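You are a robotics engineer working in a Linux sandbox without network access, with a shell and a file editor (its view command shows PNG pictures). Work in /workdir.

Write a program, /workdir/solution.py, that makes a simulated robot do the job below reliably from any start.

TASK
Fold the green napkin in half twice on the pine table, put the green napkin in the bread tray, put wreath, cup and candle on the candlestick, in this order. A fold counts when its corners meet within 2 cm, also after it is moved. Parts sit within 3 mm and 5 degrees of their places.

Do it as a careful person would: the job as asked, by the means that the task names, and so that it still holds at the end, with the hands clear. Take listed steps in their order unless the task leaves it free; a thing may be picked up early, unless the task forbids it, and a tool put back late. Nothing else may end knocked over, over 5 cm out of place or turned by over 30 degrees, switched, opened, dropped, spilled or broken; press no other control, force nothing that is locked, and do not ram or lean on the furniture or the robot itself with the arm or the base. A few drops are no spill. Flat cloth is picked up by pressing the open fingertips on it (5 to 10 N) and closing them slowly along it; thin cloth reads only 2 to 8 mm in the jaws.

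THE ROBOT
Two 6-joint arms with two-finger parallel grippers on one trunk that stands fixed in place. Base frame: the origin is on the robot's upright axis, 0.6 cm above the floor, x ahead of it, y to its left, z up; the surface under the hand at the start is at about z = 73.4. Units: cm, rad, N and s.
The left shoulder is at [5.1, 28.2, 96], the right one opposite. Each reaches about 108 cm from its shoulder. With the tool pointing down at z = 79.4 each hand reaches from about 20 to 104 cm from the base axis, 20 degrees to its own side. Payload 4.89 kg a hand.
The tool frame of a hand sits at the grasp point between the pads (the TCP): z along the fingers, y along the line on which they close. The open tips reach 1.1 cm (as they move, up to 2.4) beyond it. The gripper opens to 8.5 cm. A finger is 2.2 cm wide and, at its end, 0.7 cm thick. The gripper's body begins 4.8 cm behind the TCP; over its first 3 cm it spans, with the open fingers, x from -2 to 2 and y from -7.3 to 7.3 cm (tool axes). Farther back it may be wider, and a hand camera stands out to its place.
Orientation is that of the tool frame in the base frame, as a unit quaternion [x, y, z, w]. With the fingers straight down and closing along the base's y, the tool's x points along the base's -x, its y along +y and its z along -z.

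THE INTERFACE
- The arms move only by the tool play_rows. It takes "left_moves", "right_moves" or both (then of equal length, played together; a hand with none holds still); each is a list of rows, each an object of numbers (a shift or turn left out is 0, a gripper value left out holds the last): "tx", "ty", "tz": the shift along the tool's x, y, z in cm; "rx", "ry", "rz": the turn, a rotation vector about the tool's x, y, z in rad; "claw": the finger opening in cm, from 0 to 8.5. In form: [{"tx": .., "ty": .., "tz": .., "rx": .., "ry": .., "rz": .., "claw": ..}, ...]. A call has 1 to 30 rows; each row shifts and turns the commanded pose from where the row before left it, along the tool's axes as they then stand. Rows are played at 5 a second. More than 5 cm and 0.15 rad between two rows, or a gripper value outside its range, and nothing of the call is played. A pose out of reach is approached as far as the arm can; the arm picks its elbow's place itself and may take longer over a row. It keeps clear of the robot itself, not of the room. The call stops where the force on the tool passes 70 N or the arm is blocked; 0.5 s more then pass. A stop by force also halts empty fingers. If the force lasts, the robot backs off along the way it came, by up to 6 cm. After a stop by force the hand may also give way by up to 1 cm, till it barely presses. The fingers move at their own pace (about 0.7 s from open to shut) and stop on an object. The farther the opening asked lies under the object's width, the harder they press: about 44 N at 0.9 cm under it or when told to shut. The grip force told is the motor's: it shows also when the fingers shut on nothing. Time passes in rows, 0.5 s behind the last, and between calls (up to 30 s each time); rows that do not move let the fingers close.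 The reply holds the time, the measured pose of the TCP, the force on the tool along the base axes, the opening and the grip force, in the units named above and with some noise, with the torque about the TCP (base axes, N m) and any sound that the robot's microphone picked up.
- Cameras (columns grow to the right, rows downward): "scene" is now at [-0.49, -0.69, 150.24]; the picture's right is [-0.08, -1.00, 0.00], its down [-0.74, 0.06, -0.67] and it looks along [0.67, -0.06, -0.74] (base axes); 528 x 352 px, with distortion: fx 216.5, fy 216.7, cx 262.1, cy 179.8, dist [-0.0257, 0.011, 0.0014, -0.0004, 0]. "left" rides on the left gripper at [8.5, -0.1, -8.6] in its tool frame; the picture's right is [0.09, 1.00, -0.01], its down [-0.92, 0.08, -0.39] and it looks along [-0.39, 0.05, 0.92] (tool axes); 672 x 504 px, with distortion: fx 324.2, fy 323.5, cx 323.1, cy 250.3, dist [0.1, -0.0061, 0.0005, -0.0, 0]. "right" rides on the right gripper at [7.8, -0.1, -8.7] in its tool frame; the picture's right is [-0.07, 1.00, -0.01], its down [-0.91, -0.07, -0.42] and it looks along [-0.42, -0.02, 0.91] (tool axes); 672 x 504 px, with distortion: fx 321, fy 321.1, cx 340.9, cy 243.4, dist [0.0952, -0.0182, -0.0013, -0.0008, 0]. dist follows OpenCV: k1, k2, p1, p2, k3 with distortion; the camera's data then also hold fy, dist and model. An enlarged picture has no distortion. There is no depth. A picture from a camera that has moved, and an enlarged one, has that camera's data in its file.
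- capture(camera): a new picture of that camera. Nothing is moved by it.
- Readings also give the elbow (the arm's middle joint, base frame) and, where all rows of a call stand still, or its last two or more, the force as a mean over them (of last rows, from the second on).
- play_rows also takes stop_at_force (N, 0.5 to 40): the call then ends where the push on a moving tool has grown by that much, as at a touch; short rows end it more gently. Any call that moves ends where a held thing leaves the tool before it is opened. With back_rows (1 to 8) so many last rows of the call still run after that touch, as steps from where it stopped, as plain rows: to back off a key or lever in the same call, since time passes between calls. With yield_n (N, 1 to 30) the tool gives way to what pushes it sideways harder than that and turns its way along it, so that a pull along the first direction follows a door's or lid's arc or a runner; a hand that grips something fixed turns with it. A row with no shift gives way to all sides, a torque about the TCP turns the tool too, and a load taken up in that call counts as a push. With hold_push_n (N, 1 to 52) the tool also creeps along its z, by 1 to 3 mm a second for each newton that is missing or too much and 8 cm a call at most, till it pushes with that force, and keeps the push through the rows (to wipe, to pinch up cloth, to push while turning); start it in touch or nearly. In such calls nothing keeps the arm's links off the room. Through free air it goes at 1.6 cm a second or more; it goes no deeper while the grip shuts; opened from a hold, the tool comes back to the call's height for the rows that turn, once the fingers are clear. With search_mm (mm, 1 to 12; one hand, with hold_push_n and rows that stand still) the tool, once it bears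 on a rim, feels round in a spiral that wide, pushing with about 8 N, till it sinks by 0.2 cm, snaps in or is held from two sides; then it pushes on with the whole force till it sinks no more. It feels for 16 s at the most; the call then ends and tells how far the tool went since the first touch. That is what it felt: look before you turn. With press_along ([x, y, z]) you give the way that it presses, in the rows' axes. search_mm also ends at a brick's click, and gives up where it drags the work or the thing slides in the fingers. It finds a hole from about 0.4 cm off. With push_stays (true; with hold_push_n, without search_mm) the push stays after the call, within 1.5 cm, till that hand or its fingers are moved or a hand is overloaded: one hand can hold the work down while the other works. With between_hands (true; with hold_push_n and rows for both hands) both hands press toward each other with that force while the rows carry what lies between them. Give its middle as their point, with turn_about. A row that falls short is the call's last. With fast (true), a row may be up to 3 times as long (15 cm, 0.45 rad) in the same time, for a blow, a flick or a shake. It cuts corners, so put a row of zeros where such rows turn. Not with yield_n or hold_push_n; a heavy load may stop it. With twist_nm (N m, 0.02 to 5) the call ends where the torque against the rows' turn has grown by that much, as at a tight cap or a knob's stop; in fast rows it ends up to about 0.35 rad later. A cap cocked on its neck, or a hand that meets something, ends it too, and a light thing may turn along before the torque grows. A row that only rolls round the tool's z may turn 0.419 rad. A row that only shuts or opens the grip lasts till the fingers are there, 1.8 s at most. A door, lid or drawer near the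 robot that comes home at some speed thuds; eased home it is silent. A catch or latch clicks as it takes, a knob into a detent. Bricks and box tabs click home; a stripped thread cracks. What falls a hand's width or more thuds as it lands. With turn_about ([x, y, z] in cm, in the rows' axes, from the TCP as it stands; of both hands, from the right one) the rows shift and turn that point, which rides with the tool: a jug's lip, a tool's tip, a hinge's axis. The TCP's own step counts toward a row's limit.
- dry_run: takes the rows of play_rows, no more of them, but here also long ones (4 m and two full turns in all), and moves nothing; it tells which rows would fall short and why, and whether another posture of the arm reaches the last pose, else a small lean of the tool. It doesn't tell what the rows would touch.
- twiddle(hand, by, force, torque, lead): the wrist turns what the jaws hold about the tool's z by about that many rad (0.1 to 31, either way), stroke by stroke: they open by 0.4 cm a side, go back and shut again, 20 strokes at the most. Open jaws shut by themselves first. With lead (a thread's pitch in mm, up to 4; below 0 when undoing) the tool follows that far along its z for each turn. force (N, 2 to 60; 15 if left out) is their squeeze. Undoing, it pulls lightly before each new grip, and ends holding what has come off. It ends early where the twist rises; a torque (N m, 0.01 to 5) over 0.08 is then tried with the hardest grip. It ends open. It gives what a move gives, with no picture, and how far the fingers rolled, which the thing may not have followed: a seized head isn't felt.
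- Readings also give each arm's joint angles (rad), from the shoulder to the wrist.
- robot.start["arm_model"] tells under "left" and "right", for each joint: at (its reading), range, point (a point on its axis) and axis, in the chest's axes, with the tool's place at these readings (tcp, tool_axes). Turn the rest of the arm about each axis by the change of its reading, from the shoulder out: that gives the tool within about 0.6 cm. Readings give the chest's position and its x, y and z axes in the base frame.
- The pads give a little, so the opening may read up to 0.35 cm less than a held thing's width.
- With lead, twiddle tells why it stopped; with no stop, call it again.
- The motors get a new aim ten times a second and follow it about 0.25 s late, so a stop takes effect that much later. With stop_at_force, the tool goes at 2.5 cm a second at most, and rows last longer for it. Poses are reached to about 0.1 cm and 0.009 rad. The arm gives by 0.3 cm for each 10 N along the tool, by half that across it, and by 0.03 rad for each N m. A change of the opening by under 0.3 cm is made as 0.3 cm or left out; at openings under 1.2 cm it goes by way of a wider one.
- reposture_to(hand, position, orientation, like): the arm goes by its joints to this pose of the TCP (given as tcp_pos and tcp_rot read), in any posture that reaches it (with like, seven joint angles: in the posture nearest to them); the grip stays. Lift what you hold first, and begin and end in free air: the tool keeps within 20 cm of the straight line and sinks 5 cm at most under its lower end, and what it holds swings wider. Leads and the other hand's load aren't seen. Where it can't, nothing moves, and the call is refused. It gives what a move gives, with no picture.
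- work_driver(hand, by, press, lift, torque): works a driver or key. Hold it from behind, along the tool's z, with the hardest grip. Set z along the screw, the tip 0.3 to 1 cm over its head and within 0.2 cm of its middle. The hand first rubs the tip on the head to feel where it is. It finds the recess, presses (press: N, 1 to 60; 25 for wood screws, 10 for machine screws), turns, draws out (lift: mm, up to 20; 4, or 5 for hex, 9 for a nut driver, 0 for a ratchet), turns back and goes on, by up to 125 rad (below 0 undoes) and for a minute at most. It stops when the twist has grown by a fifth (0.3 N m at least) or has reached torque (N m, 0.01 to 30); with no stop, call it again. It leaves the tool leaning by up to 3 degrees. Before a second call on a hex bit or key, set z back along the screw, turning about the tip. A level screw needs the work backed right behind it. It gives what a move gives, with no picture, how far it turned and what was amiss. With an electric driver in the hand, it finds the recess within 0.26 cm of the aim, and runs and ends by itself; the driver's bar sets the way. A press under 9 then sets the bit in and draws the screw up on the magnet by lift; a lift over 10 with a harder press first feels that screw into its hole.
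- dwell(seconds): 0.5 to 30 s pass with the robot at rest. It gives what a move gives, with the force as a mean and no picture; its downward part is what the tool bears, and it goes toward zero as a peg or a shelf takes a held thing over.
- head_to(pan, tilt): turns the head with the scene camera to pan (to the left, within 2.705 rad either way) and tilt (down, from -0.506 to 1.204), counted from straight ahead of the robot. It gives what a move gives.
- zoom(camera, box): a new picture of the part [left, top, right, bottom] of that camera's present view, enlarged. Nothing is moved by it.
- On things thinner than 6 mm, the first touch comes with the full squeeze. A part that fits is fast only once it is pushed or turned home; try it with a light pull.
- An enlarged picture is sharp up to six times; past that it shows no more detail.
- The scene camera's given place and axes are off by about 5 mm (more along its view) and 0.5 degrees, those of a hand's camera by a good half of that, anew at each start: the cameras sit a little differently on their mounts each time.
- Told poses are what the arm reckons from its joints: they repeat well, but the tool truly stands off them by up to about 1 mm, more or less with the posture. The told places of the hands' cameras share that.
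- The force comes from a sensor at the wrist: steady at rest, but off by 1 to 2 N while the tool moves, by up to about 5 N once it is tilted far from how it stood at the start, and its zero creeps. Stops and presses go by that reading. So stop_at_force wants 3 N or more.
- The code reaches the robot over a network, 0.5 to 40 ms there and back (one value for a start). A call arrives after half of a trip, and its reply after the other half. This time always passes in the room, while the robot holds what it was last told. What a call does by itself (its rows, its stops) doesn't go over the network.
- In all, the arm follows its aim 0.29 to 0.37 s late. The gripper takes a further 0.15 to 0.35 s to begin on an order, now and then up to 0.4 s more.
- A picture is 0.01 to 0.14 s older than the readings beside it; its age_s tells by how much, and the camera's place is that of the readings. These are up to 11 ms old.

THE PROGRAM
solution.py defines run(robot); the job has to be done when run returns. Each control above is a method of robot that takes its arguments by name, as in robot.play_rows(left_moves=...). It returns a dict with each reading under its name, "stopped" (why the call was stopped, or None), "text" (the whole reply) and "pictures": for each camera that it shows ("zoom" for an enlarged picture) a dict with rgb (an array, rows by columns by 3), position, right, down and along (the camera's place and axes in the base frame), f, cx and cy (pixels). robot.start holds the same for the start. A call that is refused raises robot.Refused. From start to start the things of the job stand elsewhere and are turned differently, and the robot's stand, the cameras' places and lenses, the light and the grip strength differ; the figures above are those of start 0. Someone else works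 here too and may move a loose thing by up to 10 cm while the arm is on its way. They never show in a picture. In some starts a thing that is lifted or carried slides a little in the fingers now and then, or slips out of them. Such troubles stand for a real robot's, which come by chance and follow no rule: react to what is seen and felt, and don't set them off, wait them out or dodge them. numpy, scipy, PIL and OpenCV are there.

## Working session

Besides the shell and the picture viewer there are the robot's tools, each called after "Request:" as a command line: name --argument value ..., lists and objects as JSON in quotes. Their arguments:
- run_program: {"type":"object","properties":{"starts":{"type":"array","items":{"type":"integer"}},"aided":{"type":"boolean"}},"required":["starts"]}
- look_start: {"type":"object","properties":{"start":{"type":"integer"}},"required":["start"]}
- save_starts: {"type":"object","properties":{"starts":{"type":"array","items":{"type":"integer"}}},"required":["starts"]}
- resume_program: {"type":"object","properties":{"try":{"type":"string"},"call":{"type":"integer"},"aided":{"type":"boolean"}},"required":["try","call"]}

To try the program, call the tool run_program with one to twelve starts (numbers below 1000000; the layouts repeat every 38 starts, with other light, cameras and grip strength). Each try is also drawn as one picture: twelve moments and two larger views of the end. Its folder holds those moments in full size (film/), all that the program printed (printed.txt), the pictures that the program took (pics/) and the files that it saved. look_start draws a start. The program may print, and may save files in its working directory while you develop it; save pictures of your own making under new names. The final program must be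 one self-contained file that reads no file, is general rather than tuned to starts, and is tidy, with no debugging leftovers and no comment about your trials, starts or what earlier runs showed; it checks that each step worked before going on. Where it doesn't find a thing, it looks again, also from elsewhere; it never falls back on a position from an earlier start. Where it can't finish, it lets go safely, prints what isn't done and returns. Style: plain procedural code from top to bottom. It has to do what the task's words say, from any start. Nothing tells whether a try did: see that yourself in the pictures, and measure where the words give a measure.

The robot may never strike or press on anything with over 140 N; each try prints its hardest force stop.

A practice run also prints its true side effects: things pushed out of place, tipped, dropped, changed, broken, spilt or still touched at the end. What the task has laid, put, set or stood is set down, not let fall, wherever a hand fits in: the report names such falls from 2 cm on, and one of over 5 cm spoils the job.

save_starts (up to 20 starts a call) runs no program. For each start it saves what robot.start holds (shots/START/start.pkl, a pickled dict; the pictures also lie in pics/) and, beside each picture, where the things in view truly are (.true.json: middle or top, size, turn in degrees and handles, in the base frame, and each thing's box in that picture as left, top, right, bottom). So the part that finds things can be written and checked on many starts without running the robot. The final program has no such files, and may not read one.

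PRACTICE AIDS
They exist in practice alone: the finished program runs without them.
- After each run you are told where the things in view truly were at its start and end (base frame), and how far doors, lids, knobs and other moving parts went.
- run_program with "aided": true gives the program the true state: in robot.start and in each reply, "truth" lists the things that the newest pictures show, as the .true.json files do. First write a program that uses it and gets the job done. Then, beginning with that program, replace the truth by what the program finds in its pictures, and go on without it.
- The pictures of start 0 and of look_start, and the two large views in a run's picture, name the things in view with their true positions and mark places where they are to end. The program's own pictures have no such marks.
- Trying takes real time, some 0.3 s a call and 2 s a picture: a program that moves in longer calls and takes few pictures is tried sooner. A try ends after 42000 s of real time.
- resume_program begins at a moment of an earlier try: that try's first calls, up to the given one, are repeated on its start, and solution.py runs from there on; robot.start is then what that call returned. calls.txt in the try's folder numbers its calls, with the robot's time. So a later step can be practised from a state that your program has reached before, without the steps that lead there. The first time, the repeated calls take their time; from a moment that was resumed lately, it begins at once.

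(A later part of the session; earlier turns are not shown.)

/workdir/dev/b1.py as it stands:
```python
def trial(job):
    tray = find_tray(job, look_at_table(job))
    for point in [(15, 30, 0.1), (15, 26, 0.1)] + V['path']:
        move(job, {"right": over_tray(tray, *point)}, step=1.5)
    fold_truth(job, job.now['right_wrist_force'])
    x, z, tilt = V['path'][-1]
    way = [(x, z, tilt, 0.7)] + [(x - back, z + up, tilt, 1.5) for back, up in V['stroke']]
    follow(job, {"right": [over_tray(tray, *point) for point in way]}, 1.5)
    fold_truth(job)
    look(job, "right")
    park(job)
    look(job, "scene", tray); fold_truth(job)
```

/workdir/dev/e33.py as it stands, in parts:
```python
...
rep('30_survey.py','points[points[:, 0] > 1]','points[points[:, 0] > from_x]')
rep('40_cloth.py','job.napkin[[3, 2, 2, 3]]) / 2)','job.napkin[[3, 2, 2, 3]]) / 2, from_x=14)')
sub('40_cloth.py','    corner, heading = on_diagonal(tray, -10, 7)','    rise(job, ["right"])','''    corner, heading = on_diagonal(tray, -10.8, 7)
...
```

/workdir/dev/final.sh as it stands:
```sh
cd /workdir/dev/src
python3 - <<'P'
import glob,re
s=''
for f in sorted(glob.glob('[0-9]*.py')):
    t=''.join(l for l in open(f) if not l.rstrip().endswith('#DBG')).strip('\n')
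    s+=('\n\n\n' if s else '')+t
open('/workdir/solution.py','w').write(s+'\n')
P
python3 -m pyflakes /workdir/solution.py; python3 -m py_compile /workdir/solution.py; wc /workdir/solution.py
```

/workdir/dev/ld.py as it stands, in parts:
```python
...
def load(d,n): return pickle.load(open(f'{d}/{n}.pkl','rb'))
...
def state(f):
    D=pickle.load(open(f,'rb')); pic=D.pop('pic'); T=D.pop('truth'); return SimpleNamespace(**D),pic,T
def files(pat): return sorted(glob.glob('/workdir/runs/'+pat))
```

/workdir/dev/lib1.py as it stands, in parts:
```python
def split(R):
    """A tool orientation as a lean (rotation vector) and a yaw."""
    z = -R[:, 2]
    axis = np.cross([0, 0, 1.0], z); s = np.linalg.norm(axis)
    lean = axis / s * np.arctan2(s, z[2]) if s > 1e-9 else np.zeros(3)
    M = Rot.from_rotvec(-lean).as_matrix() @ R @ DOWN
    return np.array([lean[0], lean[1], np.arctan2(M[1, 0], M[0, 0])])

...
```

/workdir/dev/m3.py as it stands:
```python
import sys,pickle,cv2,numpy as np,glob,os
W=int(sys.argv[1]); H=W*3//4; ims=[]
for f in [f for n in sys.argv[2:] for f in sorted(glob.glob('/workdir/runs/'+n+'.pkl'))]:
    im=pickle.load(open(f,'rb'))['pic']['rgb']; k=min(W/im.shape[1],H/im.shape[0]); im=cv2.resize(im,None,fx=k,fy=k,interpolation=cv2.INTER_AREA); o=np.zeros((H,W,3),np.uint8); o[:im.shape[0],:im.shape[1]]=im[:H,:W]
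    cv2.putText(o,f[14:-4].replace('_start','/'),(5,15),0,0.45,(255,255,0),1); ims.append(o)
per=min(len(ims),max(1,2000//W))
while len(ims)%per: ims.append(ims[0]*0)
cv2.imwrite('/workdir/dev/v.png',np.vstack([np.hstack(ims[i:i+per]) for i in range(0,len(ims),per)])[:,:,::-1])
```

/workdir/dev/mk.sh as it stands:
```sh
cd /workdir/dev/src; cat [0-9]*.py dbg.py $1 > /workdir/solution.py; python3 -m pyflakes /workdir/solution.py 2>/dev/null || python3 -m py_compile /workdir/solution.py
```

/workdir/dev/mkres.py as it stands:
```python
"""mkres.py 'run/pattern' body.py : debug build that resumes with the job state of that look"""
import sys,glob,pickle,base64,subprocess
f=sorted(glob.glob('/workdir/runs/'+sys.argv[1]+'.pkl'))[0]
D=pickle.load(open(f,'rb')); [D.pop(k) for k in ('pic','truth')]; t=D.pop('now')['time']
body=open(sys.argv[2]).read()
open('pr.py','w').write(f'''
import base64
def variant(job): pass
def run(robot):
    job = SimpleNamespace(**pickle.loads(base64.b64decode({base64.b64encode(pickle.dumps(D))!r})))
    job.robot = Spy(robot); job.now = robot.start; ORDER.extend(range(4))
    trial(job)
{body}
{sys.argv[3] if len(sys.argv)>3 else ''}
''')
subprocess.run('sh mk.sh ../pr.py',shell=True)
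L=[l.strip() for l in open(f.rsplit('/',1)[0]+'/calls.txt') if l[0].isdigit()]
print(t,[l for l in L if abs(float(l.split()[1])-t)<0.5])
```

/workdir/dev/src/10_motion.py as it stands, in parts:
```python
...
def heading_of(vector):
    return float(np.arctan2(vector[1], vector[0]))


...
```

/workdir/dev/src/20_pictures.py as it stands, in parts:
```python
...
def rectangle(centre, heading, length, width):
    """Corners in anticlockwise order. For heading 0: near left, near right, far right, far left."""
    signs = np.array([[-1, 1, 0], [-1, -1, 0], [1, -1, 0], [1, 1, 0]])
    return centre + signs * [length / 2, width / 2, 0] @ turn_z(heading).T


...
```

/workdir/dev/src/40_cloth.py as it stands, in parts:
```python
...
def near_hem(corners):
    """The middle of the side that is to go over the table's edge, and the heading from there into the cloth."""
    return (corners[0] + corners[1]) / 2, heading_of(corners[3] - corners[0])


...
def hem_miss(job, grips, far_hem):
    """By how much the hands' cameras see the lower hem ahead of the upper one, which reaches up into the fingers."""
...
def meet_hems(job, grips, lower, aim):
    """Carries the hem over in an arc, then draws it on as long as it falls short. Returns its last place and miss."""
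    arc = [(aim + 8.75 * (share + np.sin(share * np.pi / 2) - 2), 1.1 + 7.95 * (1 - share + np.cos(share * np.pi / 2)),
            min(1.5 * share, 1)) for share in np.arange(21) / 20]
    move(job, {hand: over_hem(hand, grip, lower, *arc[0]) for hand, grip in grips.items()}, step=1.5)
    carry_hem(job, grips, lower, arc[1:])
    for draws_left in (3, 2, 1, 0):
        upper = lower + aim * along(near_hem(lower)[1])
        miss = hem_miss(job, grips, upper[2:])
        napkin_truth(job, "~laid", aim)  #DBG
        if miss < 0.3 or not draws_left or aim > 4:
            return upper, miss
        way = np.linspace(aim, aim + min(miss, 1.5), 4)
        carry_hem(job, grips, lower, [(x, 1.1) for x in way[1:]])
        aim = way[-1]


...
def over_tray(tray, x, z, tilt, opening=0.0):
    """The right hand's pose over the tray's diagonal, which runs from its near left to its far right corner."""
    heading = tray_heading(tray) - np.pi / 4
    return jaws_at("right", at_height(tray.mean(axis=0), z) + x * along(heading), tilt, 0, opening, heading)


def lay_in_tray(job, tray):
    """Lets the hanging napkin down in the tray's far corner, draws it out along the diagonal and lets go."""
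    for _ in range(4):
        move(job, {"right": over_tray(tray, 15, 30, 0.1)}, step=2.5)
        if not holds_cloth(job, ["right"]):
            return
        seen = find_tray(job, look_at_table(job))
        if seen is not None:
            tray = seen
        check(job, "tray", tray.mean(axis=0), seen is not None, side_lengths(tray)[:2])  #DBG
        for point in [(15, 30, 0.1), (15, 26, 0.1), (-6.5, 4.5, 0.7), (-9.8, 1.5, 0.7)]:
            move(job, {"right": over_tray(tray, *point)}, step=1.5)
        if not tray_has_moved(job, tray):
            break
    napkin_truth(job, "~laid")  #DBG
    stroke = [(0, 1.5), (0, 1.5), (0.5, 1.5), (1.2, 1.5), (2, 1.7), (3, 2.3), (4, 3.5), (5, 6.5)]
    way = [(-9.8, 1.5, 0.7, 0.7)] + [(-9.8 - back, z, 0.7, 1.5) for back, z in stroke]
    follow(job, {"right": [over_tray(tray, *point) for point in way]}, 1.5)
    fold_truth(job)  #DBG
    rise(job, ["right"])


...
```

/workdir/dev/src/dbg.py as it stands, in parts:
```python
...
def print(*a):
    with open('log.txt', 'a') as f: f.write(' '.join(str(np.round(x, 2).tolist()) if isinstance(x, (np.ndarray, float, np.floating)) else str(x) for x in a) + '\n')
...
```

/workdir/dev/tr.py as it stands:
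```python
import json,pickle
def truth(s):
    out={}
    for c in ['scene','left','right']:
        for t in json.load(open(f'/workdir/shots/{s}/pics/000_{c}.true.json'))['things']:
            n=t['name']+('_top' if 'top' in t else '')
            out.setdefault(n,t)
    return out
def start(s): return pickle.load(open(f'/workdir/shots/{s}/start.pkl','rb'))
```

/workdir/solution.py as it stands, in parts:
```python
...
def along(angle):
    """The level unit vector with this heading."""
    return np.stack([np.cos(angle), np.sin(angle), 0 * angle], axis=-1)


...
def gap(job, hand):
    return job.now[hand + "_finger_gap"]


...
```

```bash
cd /workdir/dev && python3 mkres.py '048_start1905/*lay_in_tray*' b1.py "V.update(path=[(2,14,1.3),(-4,10,1.4),(-7,6.5,1.2),(-9,4.5,1.1)], stroke=[(0,0),(0,0),(0.5,0),(1.2,0),(2,0.2),(3,0.6),(4,1.5),(5,4)])"
```

```text
169.2 ['179 169.2 s play_rows', '180 169.2 s capture', '181 169.3 s zoom']
```

Request:
resume_program --try "048_start1905" --call 179 --aided true

```text
start 1905: the program ran to its end; ended at 187 s after 16 calls; force stops 0; side effects: none; picture: runs/051_start1905/film.png
truly, at the start (base frame, cm): green napkin middle [53.4, 5.3, 74.1], its own corners [[33.2, 25.1, 74.1], [33.5, -14.9, 74.1], [73.5, -14.6, 74.1], [73.2, 25.4, 74.1]], 100% lying open; pine table top [69.6, -44.9, 74.0], turned -177.0 degrees; bread tray top [63.2, -34.2, 74.7], turned -88.0 degrees; brass candlestick middle [73.4, 36.5, 78.9], turned 168.0 degrees; leaf wreath middle [48.5, 41.3, 74.8], turned 44.0 degrees; drip cup middle [62.8, 29.7, 74.8], turned -91.0 degrees; red candle middle [39.3, 36.7, 75.3], turned -172.0 degrees; candle rest middle [38.7, 35.7, 74.6], turned -53.0 degrees
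truly, at the end (base frame, cm): green napkin middle [62.6, -34.8, 75.3], its own corners [[53.8, -26.9, 76.2], [53.8, -26.9, 75.1], [53.0, -27.0, 75.1], [53.6, -27.5, 76.1]], 24% lying open; pine table top [69.6, -44.9, 74.0], turned -177.0 degrees; bread tray top [63.2, -34.2, 74.7], turned -88.0 degrees; brass candlestick middle [73.4, 36.5, 78.9], turned 168.0 degrees; leaf wreath middle [48.5, 41.3, 74.8], turned 44.0 degrees; drip cup middle [62.8, 29.7, 74.8], turned -91.0 degrees; red candle middle [39.3, 36.7, 75.3], turned -172.0 degrees
```

```bash
cd /workdir/dev && cat ../runs/051_*/log.txt; python3 m3.py 500 '050_*/00[23]*' '051_*/00[23]*'
```

```text
  t 177.9 ENDED stopped in row 5 (right hand): the arm was blocked (forearm on something outside [] ['<module>', 'run', 'trial', 'move', 'follow']
t 180.5 FOLD 21.2,-29.6,6.0 21.4,-30.1,5.7 21.1,-29.8,5.9 21.3,-30.0,5.8 | pairs 0.5 0.5 max 0.62 top 6.0 [-1.5, 1.6, 0.3]
t 183.0 FOLD 20.3,-29.5,2.2 20.3,-29.5,1.1 19.5,-29.5,1.1 20.1,-30.0,2.1 | pairs 0.6 0.8 max 1.36 top 4.9
t 187.2 FOLD 20.3,-29.5,2.2 20.3,-29.5,1.1 19.5,-29.5,1.1 20.1,-30.0,2.1 | pairs 0.6 0.8 max 1.36 top 4.9
```

View /workdir/dev/v.png

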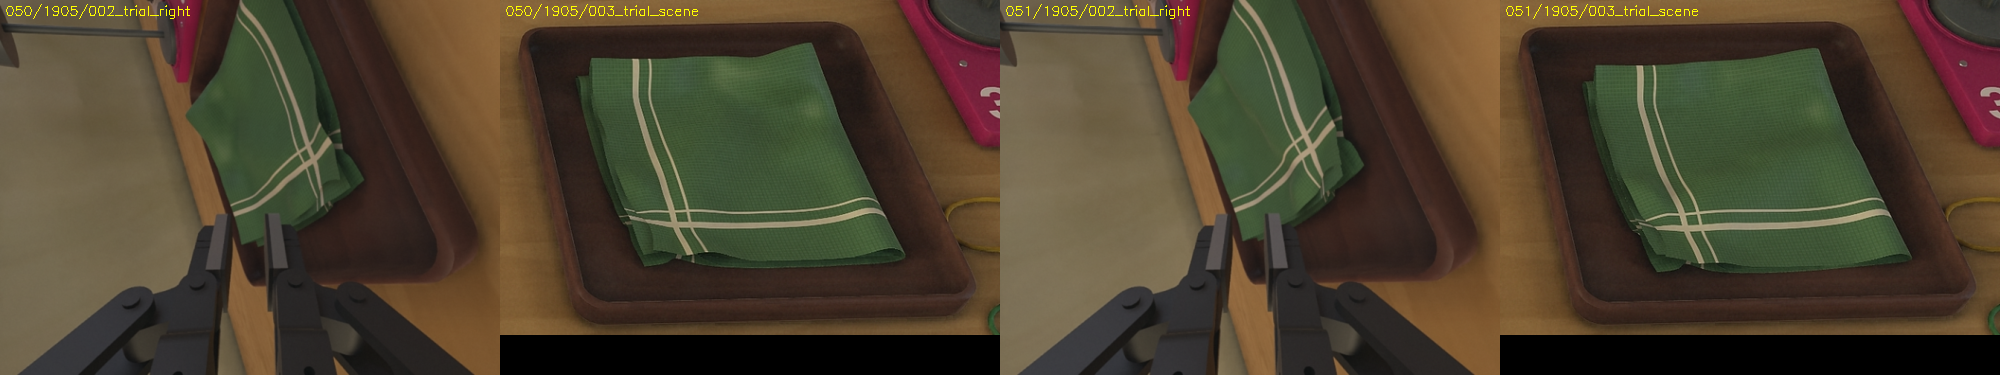

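```bash
cd /workdir/dev && cat > t27.py <<'E'
exec(open('ld.py').read())
st=pickle.load(open(sorted(glob.glob('/workdir/shots/*/start.pkl'))[0],'rb'))
M=st['arm_model']['right']
print({k:(v if k!='joints' else None) for k,v in M.items()} if isinstance(M,dict) else M)
J=M['joints']
for j in J: print(j)
def fk(q):
    P=np.array([j['point'] for j in J]+[M['tcp']],float); A=np.array([j['axis'] for j in J],float); T=np.array(M['tool_axes'],float)
    for i,j in enumerate(J):
        R=Rotation.from_rotvec(A[i]*(q[i]-j['at'])).as_matrix()
        P[i+1:]=P[i]+(P[i+1:]-P[i])@R.T; A[i+1:]=A[i+1:]@R.T; T=T@R.T
    return P,A,T
for f in files('050_*/002*')+files('049_*/002*')+files('048_*/*tray_has_moved*'):
    job,pic,T=state(f); q=job.now['right_joint angles']; P,A,_=fk(q)
    P=P+[0,0,96]-job.origin
    print(f[14:32],np.round(q,2),P[3:,2],A[3:,2])
E
python3 t27.py
```

```text
{'at': [0.17017, 0.02897, 0.0, 1.79629, 1.82544, 1.57115, 0.17034], 'range': [[-2.96706, 2.96706], [-1.65806, 1.95477], [0.0, 0.0], [0.03491, 2.86234], [-1.15192, 4.76475], [-2.96706, 2.96706], [-3.05433, 3.05433]], 'point': [[6.0, -42.0, 0.0], [3.66, -28.4, 0.0], [3.66, -28.4, 0.0], [7.1, -41.1, 42.48], [44.49, -34.68, 32.61], [42.34, -22.16, 32.61], [52.19, -20.47, 22.61]], 'axis': [[0.0, 0.0, 1.0], [-0.1693, 0.9856, 0.0], [0.0, 0.0, 0.0], [-0.1693, 0.9856, 0.0], [0.1693, -0.9856, 0.0], [-0.9856, -0.1693, -0.0001], [0.0002, -0.0003, -1.0]], 'slides': [False, False, False, False, False, False, False], 'tcp': [52.2, -20.48, 8.41], 'tool_axes': [[-1.0, 0.0001, -0.0002], [0.0001, 1.0, -0.0003], [0.0002, -0.0003, -1.0]]}Traceback (most recent call last):
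  File "/workdir/dev/t27.py", line 5, in <module>
    J=M['joints']
      ~^^^^^^^^^^
KeyError: 'joints'
```

```bash
cd /workdir/dev && cat > t27.py <<'E'
exec(open('ld.py').read())
st=pickle.load(open(sorted(glob.glob('/workdir/shots/*/start.pkl'))[0],'rb'))
M=st['arm_model']['right']
def fk(q):
    P=np.array(M['point']+[M['tcp']],float); A=np.array(M['axis'],float); T=np.array(M['tool_axes'],float)
    for i in range(7):
        R=Rotation.from_rotvec(A[i]*(q[i]-M['at'][i])).as_matrix()
        P[i+1:]=P[i]+(P[i+1:]-P[i])@R.T; A[i+1:]=A[i+1:]@R.T; T=T@R.T
    return P+[0,0,96],A,T
def ik(job,goal,q0):
    p=job.axes@goal[0]+job.origin; R=job.axes@goal[1]
    f=lambda q:np.r_[fk(q)[0][-1]-p,30*(fk(q)[2].T-R).ravel()]
    r=least_squares(f,q0); return r.x,r.cost
seen=set()
for f in files('048_*/*tray_has_moved*')+files('04[0-4]_*/*tray_has_moved*')+files('03[7-9]_*/*tray_has_moved*'):
    job,pic,T=state(f); q=job.now['right_joint angles']; n=int(f.split('start')[1].split('/')[0])%38
    if n in seen: continue
    seen.add(n)
    t=T['bread tray_top']; c=(np.array(t['top'])-job.origin)@job.axes; tray=rectangle(c,np.radians(t['yaw'])-heading_of(job.axes[:,0]),28,28)
    o=[]
    for pt in [(-9.8,1.5,0.7),(-9.5,2.6,0.9),(-9.4,3.2,1.0),(-9,4.5,1.1),(-4,10,1.4)]:
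        q,cost=ik(job,over_tray(tray,*pt),q); P,A,_=fk(q); P=(P-job.origin)@job.axes
        o.append('%5.1f(x%4.0f q5 %.1f)%s'%(P[4,2],P[4,0],q[5],'!'*int(cost>1e-3)))
    print('%2d'%n,*o)
E
python3 t27.py
```

```text
 3  18.0(x  -2 q5 2.2)  14.4(x  -3 q5 2.4)  12.3(x  -3 q5 2.5)  10.6(x  -3 q5 2.5)   5.2(x   2 q5 2.7)
 5  18.1(x   5 q5 2.2)  14.5(x   4 q5 2.4)  12.4(x   4 q5 2.5)  10.6(x   4 q5 2.5)   5.3(x   9 q5 2.7)
 8  18.3(x  -7 q5 2.2)  15.2(x  -8 q5 2.4)  13.4(x  -8 q5 2.5)  12.0(x  -8 q5 2.6)   5.6(x  -3 q5 2.7)
14  19.3(x   9 q5 2.2)  16.0(x   8 q5 2.4)  14.1(x   8 q5 2.5)  12.6(x   7 q5 2.6)   6.2(x  12 q5 2.8)
18  19.1(x  -2 q5 2.2)  16.0(x  -3 q5 2.4)  14.2(x  -3 q5 2.5)  12.8(x  -3 q5 2.6)   6.1(x   1 q5 2.8)
19  16.5(x -12 q5 2.0)  12.4(x -13 q5 2.1)  10.2(x -13 q5 2.2)   8.5(x -13 q5 2.3)   4.8(x  -8 q5 2.3)
23  16.8(x  -5 q5 2.1)  12.8(x  -6 q5 2.2)  10.6(x  -6 q5 2.3)   8.9(x  -6 q5 2.4)   4.9(x  -1 q5 2.4)
10  17.2(x   3 q5 2.1)  13.3(x   2 q5 2.3)  11.1(x   1 q5 2.4)   9.4(x   2 q5 2.4)   5.0(x   7 q5 2.5)
16  16.9(x  -0 q5 2.1)  12.9(x  -1 q5 2.2)  10.7(x  -2 q5 2.3)   9.0(x  -1 q5 2.4)   4.9(x   4 q5 2.4)
21  19.5(x  -4 q5 2.2)  16.7(x  -5 q5 2.4)  15.1(x  -6 q5 2.5)  13.9(x  -6 q5 2.7)   6.8(x  -3 q5 2.9)
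13  17.8(x   2 q5 2.1)  13.9(x   1 q5 2.3)  11.7(x   1 q5 2.4)   9.9(x   1 q5 2.5)   5.1(x   6 q5 2.6)
28  18.4(x   6 q5 2.2)  14.8(x   5 q5 2.4)  12.8(x   5 q5 2.5)  11.0(x   5 q5 2.6)   5.4(x   9 q5 2.7)
29  16.8(x   1 q5 2.0)  12.8(x   0 q5 2.2)  10.5(x   0 q5 2.3)   8.8(x   0 q5 2.3)   4.9(x   5 q5 2.4)
30  18.7(x   3 q5 2.2)  15.3(x   2 q5 2.4)  13.4(x   1 q5 2.5)  11.8(x   1 q5 2.6)   5.7(x   6 q5 2.8)
31  17.2(x  -7 q5 2.1)  13.5(x  -8 q5 2.3)  11.4(x  -8 q5 2.4)   9.7(x  -8 q5 2.5)   5.0(x  -3 q5 2.5)
33  16.9(x  -2 q5 2.1)  13.0(x  -3 q5 2.2)  10.8(x  -3 q5 2.3)   9.1(x  -2 q5 2.4)   4.9(x   3 q5 2.4)
35  18.5(x   3 q5 2.2)  15.0(x   2 q5 2.4)  13.0(x   2 q5 2.5)  11.3(x   2 q5 2.6)   5.5(x   7 q5 2.7)
36  18.4(x  10 q5 2.2)  14.7(x   9 q5 2.4)  12.6(x   8 q5 2.5)  10.8(x   8 q5 2.6)   5.4(x  13 q5 2.7)
37  17.5(x  -3 q5 2.1)  13.8(x  -3 q5 2.3)  11.7(x  -3 q5 2.4)  10.0(x  -3 q5 2.5)   5.1(x   2 q5 2.6)
 1  17.4(x   0 q5 2.1)  13.6(x  -0 q5 2.3)  11.4(x  -1 q5 2.4)   9.7(x  -0 q5 2.5)   5.0(x   5 q5 2.6)
 2  18.6(x   5 q5 2.2)  15.2(x   4 q5 2.4)  13.2(x   4 q5 2.5)  11.6(x   4 q5 2.6)   5.6(x   8 q5 2.8)
 6  16.7(x -10 q5 2.0)  12.7(x -11 q5 2.2)  10.6(x -11 q5 2.3)   8.9(x -10 q5 2.3)   4.9(x  -5 q5 2.4)
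 9  20.1(x  -2 q5 2.3)  17.5(x  -3 q5 2.5)  16.2(x  -4 q5 2.6)  15.2(x  -4 q5 2.7)   8.4(x  -2 q5 2.9)
12  18.6(x   5 q5 2.2)  15.1(x   4 q5 2.4)  13.0(x   3 q5 2.5)  11.3(x   3 q5 2.6)   5.5(x   8 q5 2.7)
20  20.3(x  -3 q5 2.3)  17.8(x  -4 q5 2.5)  16.5(x  -4 q5 2.6)  15.6(x  -5 q5 2.7)   9.1(x  -3 q5 2.9)
```

```bash
cd /workdir/dev && python3 mkres.py '048_start1918/*lay_in_tray*' b1.py "V.update(path=[(-6,5.5,0.85),(-9.4,3.2,1.0)], stroke=[(0,0),(0,0),(0.5,0),(1.2,0),(2,0.2),(3,0.6),(4,1.5),(5,4)])"
```

```text
171.3 ['175 171.3 s play_rows', '176 171.4 s capture', '177 171.4 s zoom']
```

Request:
resume_program --try "048_start1918" --call 175 --aided true

```text
start 1918: the program ran to its end; ended at 187 s after 14 calls; force stops 0; side effects: none; picture: runs/052_start1918/film.png
truly, at the start (base frame, cm): green napkin middle [64.2, -1.8, 74.1], its own corners [[45.1, 19.1, 74.1], [43.3, -20.9, 74.1], [83.3, -22.7, 74.1], [85.1, 17.3, 74.1]], 100% lying open; pine table top [69.8, -51.3, 74.0], turned 177.0 degrees; bread tray top [56.4, -36.5, 74.6], turned -95.0 degrees; brass candlestick middle [78.8, 26.4, 78.8], turned 177.0 degrees; leaf wreath middle [56.5, 38.5, 74.8], turned 56.0 degrees; drip cup middle [59.3, 25.5, 74.8], turned -88.0 degrees; red candle middle [47.2, 31.6, 75.3], turned 170.0 degrees; candle rest middle [47.8, 32.3, 74.6], turned -43.0 degrees; bread tray middle [56.4, -36.5, 75.3], turned -95.0 degrees
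truly, at the end (base frame, cm): green napkin middle [55.8, -36.3, 75.2], its own corners [[49.1, -27.1, 76.0], [48.9, -26.6, 75.4], [48.3, -26.4, 75.1], [48.5, -26.8, 76.1]], 25% lying open; pine table top [69.8, -51.3, 74.0], turned 177.0 degrees; bread tray top [56.4, -36.5, 74.6], turned -95.0 degrees; brass candlestick middle [78.8, 26.4, 78.8], turned 177.0 degrees; leaf wreath middle [56.5, 38.5, 74.8], turned 56.0 degrees; drip cup middle [59.3, 25.5, 74.8], turned -88.0 degrees; red candle middle [47.2, 31.6, 75.3], turned 170.0 degrees
```

```bash
cd /workdir/dev && cat ../runs/052_*/log.txt; python3 mkres.py '048_start1914/*lay_in_tray*' b1.py "V.update(path=[(-6,5.5,0.85),(-9.4,3.2,1.0)], stroke=[(0,0),(0,0),(0.5,0),(1.2,0),(2,0.2),(3,0.6),(4,1.5),(5,4)])"
```

```text
t 180.1 FOLD 13.2,-24.5,4.9 13.2,-24.4,4.9 12.9,-24.3,5.0 12.8,-24.3,5.2 | pairs 0.6 0.4 max 0.58 top 5.2 [-1.2, 0.2, -0.5]
t 182.7 FOLD 13.0,-24.0,2.0 12.7,-23.5,1.4 12.1,-23.3,1.1 12.3,-23.7,2.1 | pairs 0.7 0.7 max 1.39 top 4.6
t 186.8 FOLD 13.0,-24.0,2.0 12.7,-23.5,1.4 12.1,-23.3,1.1 12.3,-23.7,2.1 | pairs 0.7 0.7 max 1.39 top 4.6
408.8 ['264 408.8 s play_rows', '265 408.8 s capture', '266 408.8 s zoom']
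```

```bash
cd /workdir/dev && for s in 1908 1914; do echo == $s; grep "FOLD\|at edge\|closed\|~laid\|lifted\|hem ahead\|grip\|pin\|tray gap\|pull end" ../runs/048_start$s/log.txt | head -24 | cut -c1-140; done; grep pull ../runs/048_start1914/log.txt | cut -c1-150
```

```text
== 1908
  tray gap 2.79 [11.46, -21.91, 0.1]
t 50.3 at edge -1.8,17.5 -2.1,-22.3 37.8,-22.7 38.0,17.3 top 0.1 1
  grip left 15.44 1.89 0.0 -0.7
  grip right -20.32 2.11 0.3 -0.7
t 62.8 ~closed -0.5,17.1 -1.4,-21.7 37.2,-23.5 38.4,16.6 top 2.8 0.17 0.17
t 65.8 ~lifted -0.4,17.1 -0.7,-21.7 28.6,-23.5 29.7,16.5 top 18.6 [[28.5, -23.5], [29.8, 16.5]] [0, 27, 75, 56]
  hem ahead left 3 0.29
  hem ahead right 4 0.37
t 73.1 ~laid 28.5,16.3 28.3,-22.7 29.3,-23.6 30.3,16.3 top 3.3 0.0
  hem ahead left 3 0.54
  hem ahead right 4 0.34
t 74.6 ~laid 29.0,16.2 28.6,-22.8 29.6,-23.7 31.1,16.3 top 3.3 0.33
  hem ahead left 3 0.5
  hem ahead right 4 0.24
t 76.0 ~laid 29.3,16.2 29.1,-22.8 30.0,-23.8 31.3,16.3 top 3.1 0.77
  hem ahead left 3 0.67
  hem ahead right 3 0.33
t 77.4 ~laid 29.8,16.2 29.4,-22.9 30.4,-23.9 32.0,16.2 top 3.2 1.14
t 80.2 FOLD 30.6,16.0,0.6 30.6,-22.5,1.1 30.4,-23.8,0.0 32.0,16.2,0.0 | pairs 1.5 1.7 max 39.98 top 1.1
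t 90.1 FOLD 30.6,16.1,0.5 30.6,-22.6,0.0 30.4,-23.8,0.0 32.0,16.2,0.0 | pairs 1.5 1.2 max 39.98 top 0.8 [0.07, -0.15, 0.01, -0.01]
t 105.8 at edge -1.9,4.3 36.7,5.5 37.9,5.3 -2.1,5.7 top 0.7 1
  grip left 3.17 2.01 -0.15 -0.7
  grip right -10.03 2.08 -0.15 -0.7
t 120.1 ~closed -1.3,4.1 35.9,5.6 37.2,5.4 -1.2,5.1 top 2.8 0.17 0.19
== 1914
  tray gap -0.73 [18.22, -14.17, 0.1]
  pin 1.7 [0.04, 1.71, 0.16]
t 56.7   pull pinned 3.2,25.1 5.4,-14.9 45.2,-12.9 43.2,27.1 top 0.6
t 253.5   pull end 3.4,25.0 5.7,-15.0 44.1,-13.9 43.4,26.1 top 1.2 [-0.4, 1.0, -0.4]
t 277.3 at edge -2.3,25.2 -1.3,-14.8 37.3,-14.7 37.5,25.3 top 1.1 2
  grip left 23.26 2.42 0.1 -0.7
  grip right -12.53 1.61 0.0 -0.7
t 289.2 ~closed -1.6,24.7 -0.9,-14.2 37.2,-14.6 37.1,25.4 top 3.0 0.17 0.17
t 292.2 ~lifted -1.0,24.7 -0.4,-14.1 29.0,-14.2 28.4,25.8 top 18.9 [[29.0, -14.2], [28.5, 25.8]] [0, 41, 73, 45]
  hem ahead left 4 0.29
  hem ahead right 2 0.85
t 299.2 ~laid 28.0,25.2 28.4,-14.0 30.1,-14.1 29.1,25.7 top 3.4 0.0
  hem ahead left 4 0.3
  hem ahead right 4 0.62
t 300.6 ~laid 28.5,25.1 29.1,-13.9 30.6,-14.2 29.7,25.8 top 3.5 0.57
  hem ahead left 4 0.35
  hem ahead right 4 0.66
t 302.0 ~laid 29.1,25.1 29.4,-13.9 31.0,-14.2 30.3,25.7 top 3.5 1.03
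  hem ahead left 4 -1.52
  hem ahead right 4 0.65
t 303.4 ~laid 29.5,25.2 29.9,-13.8 31.5,-14.2 30.6,25.8 top 3.5 1.54
t 306.1 FOLD 30.7,24.9,0.6 30.4,-14.0,0.1 31.6,-14.3,0.1 30.6,25.7,0.1 | pairs 0.9 1.1 max 40.00 top 2.0
t 316.2 FOLD 30.7,24.9,0.6 30.4,-14.0,0.1 31.6,-14.3,0.1 30.6,25.7,0.1 | pairs 0.9 1.1 max 40.00 top 2.0 [0.13, -0.85, -0.1, 0.05]
t 331.4 at edge -1.1,16.9 37.7,15.0 38.1,16.1 -1.8,16.9 top 2.0 1
t 56.7   pull pinned 3.2,25.1 5.4,-14.9 45.2,-12.9 43.2,27.1 top 0.6
t 59.1   pull shut 3.2,25.1 5.4,-14.9 45.1,-12.9 43.2,27.0 top 0.6 [1.2, 0.3, 1.0]
t 70.9   pull 3.3,25.1 5.4,-14.9 45.0,-13.0 43.3,26.9 top 0.6 [-3.3, 0.8, 19.1] [-0.1, 0.9, 0.7] -0.6
t 83.0   pull 3.3,25.0 5.7,-15.0 44.4,-13.6 43.4,26.4 top 1.2 [-3.0, 0.2, 18.5] [1.0, 2.4, 0.7] -0.6
t 94.8   pull 3.3,25.0 5.7,-15.0 44.3,-13.7 43.4,26.3 top 1.3 [-3.1, 0.0, 18.6] [0.3, 3.6, 0.4] -0.6
t 106.9   pull 3.3,25.0 5.7,-15.0 44.3,-13.7 43.4,26.3 top 1.2 [-2.8, 0.1, 18.2] [-0.8, 4.4, 2.5] -0.6
t 119.2   pull 3.4,25.0 5.7,-15.0 44.1,-13.9 43.4,26.1 top 1.2 [-2.8, 0.0, 18.5] [-0.2, 1.9, 3.7] -0.6
t 130.8   pull 3.4,25.0 5.7,-15.0 44.1,-13.9 43.4,26.1 top 1.2 [-3.2, 0.6, 18.9] [-0.1, 2.3, 2.0] -0.6
t 142.8   pull 3.4,25.0 5.7,-15.0 44.1,-13.9 43.4,26.1 top 1.2 [-2.8, -0.2, 18.0] [-1.1, 3.2, 2.5] -0.6
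t 154.7   pull 3.4,25.0 5.7,-15.0 44.1,-13.9 43.4,26.1 top 1.2 [-2.9, -0.1, 18.2] [1.5, 1.2, 2.1] -0.6
t 166.8   pull 3.4,25.0 5.7,-15.0 44.1,-13.9 43.4,26.1 top 1.2 [-2.7, -0.2, 18.0] [-0.7, 2.5, 2.7] -0.6
t 178.6   pull 3.4,25.0 5.7,-15.0 44.1,-13.9 43.4,26.1 top 1.2 [-3.3, 0.3, 18.7] [-1.2, 2.3, 3.2] -0.6
t 190.9   pull 3.4,25.0 5.7,-15.0 44.1,-13.9 43.4,26.1 top 1.2 [-3.1, 0.2, 18.6] [0.7, 2.1, 2.4] -0.6
t 203.1   pull 3.4,25.0 5.7,-15.0 44.1,-13.9 43.4,26.1 top 1.2 [-2.5, -0.1, 18.1] [-1.3, 1.7, 2.9] -0.6
t 214.8   pull 3.4,25.0 5.7,-15.0 44.1,-13.9 43.4,26.1 top 1.2 [-3.0, 0.0, 18.0] [1.3, 2.1, 1.8] -0.6
t 226.8   pull 3.4,25.0 5.7,-15.0 44.1,-13.9 43.4,26.1 top 1.2 [-2.9, 0.5, 18.7] [0.8, 2.0, 1.3] -0.6
t 238.7   pull 3.4,25.0 5.7,-15.0 44.1,-13.9 43.4,26.1 top 1.2 [-3.4, 1.0, 19.1] [0.0, 1.4, 2.4] -0.6
t 250.8   pull 3.4,25.0 5.7,-15.0 44.1,-13.9 43.4,26.1 top 1.2 [-3.1, 0.0, 18.3] [0.5, 1.2, -0.1] -0.6
t 253.5   pull end 3.4,25.0 5.7,-15.0 44.1,-13.9 43.4,26.1 top 1.2 [-0.4, 1.0, -0.4]
```

```bash
cd /workdir/dev && python3 - <<'E'
def rep(f,a,b):
    s=open('src/'+f).read(); assert s.count(a)==1,(f,a,s.count(a)); open('src/'+f,'w').write(s.replace(a,b))
rep('40_cloth.py','''    """Lets the hanging napkin down in the tray's far corner, draws it out along the diagonal and lets go."""
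''','''    """Lets the hanging napkin down in the tray's far corner, draws it out along the diagonal and lets go.

    The fingers end in line with the cloth, since a kink at their tips would make the corners stand apart.
    """
    x, z, tilt = -8.9, 4.6, 1.08
''')
rep('40_cloth.py','''(-6.5, 4.5, 0.7), (-9.8, 1.5, 0.7)]''','''(-5, 6, 0.9), (x, z, tilt)]''')
rep('40_cloth.py','''    stroke = [(0, 1.5), (0, 1.5), (0.5, 1.5), (1.2, 1.5), (2, 1.7), (3, 2.3), (4, 3.5), (5, 6.5)]
    way = [(-9.8, 1.5, 0.7, 0.7)] + [(-9.8 - back, z, 0.7, 1.5) for back, z in stroke]
''','''    stroke = [(0, 0), (0, 0), (0.5, 0), (1.2, 0), (2, 0), (3, 0.4), (4, 1.5), (5, 4)]
    way = [(x, z, tilt, 0.7)] + [(x - back, z + up, tilt, 1.5) for back, up in stroke]
''')
rep('40_cloth.py','''    """Carries the hem over in an arc, then draws it on as long as it falls short. Returns its last place and miss."""
''','''    """Carries the hem over in an arc, then draws it on as long as that closes the gap. Returns its last place and miss."""
''')
rep('40_cloth.py','''    for draws_left in (3, 2, 1, 0):
        upper = lower + aim * along(near_hem(lower)[1])
        miss = hem_miss(job, grips, upper[2:])
''','''    miss = np.inf
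    for draws_left in (3, 2, 1, 0):
        upper = lower + aim * along(near_hem(lower)[1])
        before, miss = miss, hem_miss(job, grips, upper[2:])
''')
rep('40_cloth.py','''        if miss < 0.3 or not draws_left or aim > 4:''','''        if not 0.3 < miss < before - 0.05 or not draws_left or aim > 4:''')
E
sh final.sh 2>/dev/null; python3 lint.py; cp ../solution.py final_053.py; rm -rf ../runs/0[0-2]*/pics ../runs/03[0-6]*/pics; df -h /workdir | tail -1
```

```text
 1337  7893 62051 /workdir/solution.py
unused top {'run'}
/dev/vda        252G   15G   67G  18% /
```

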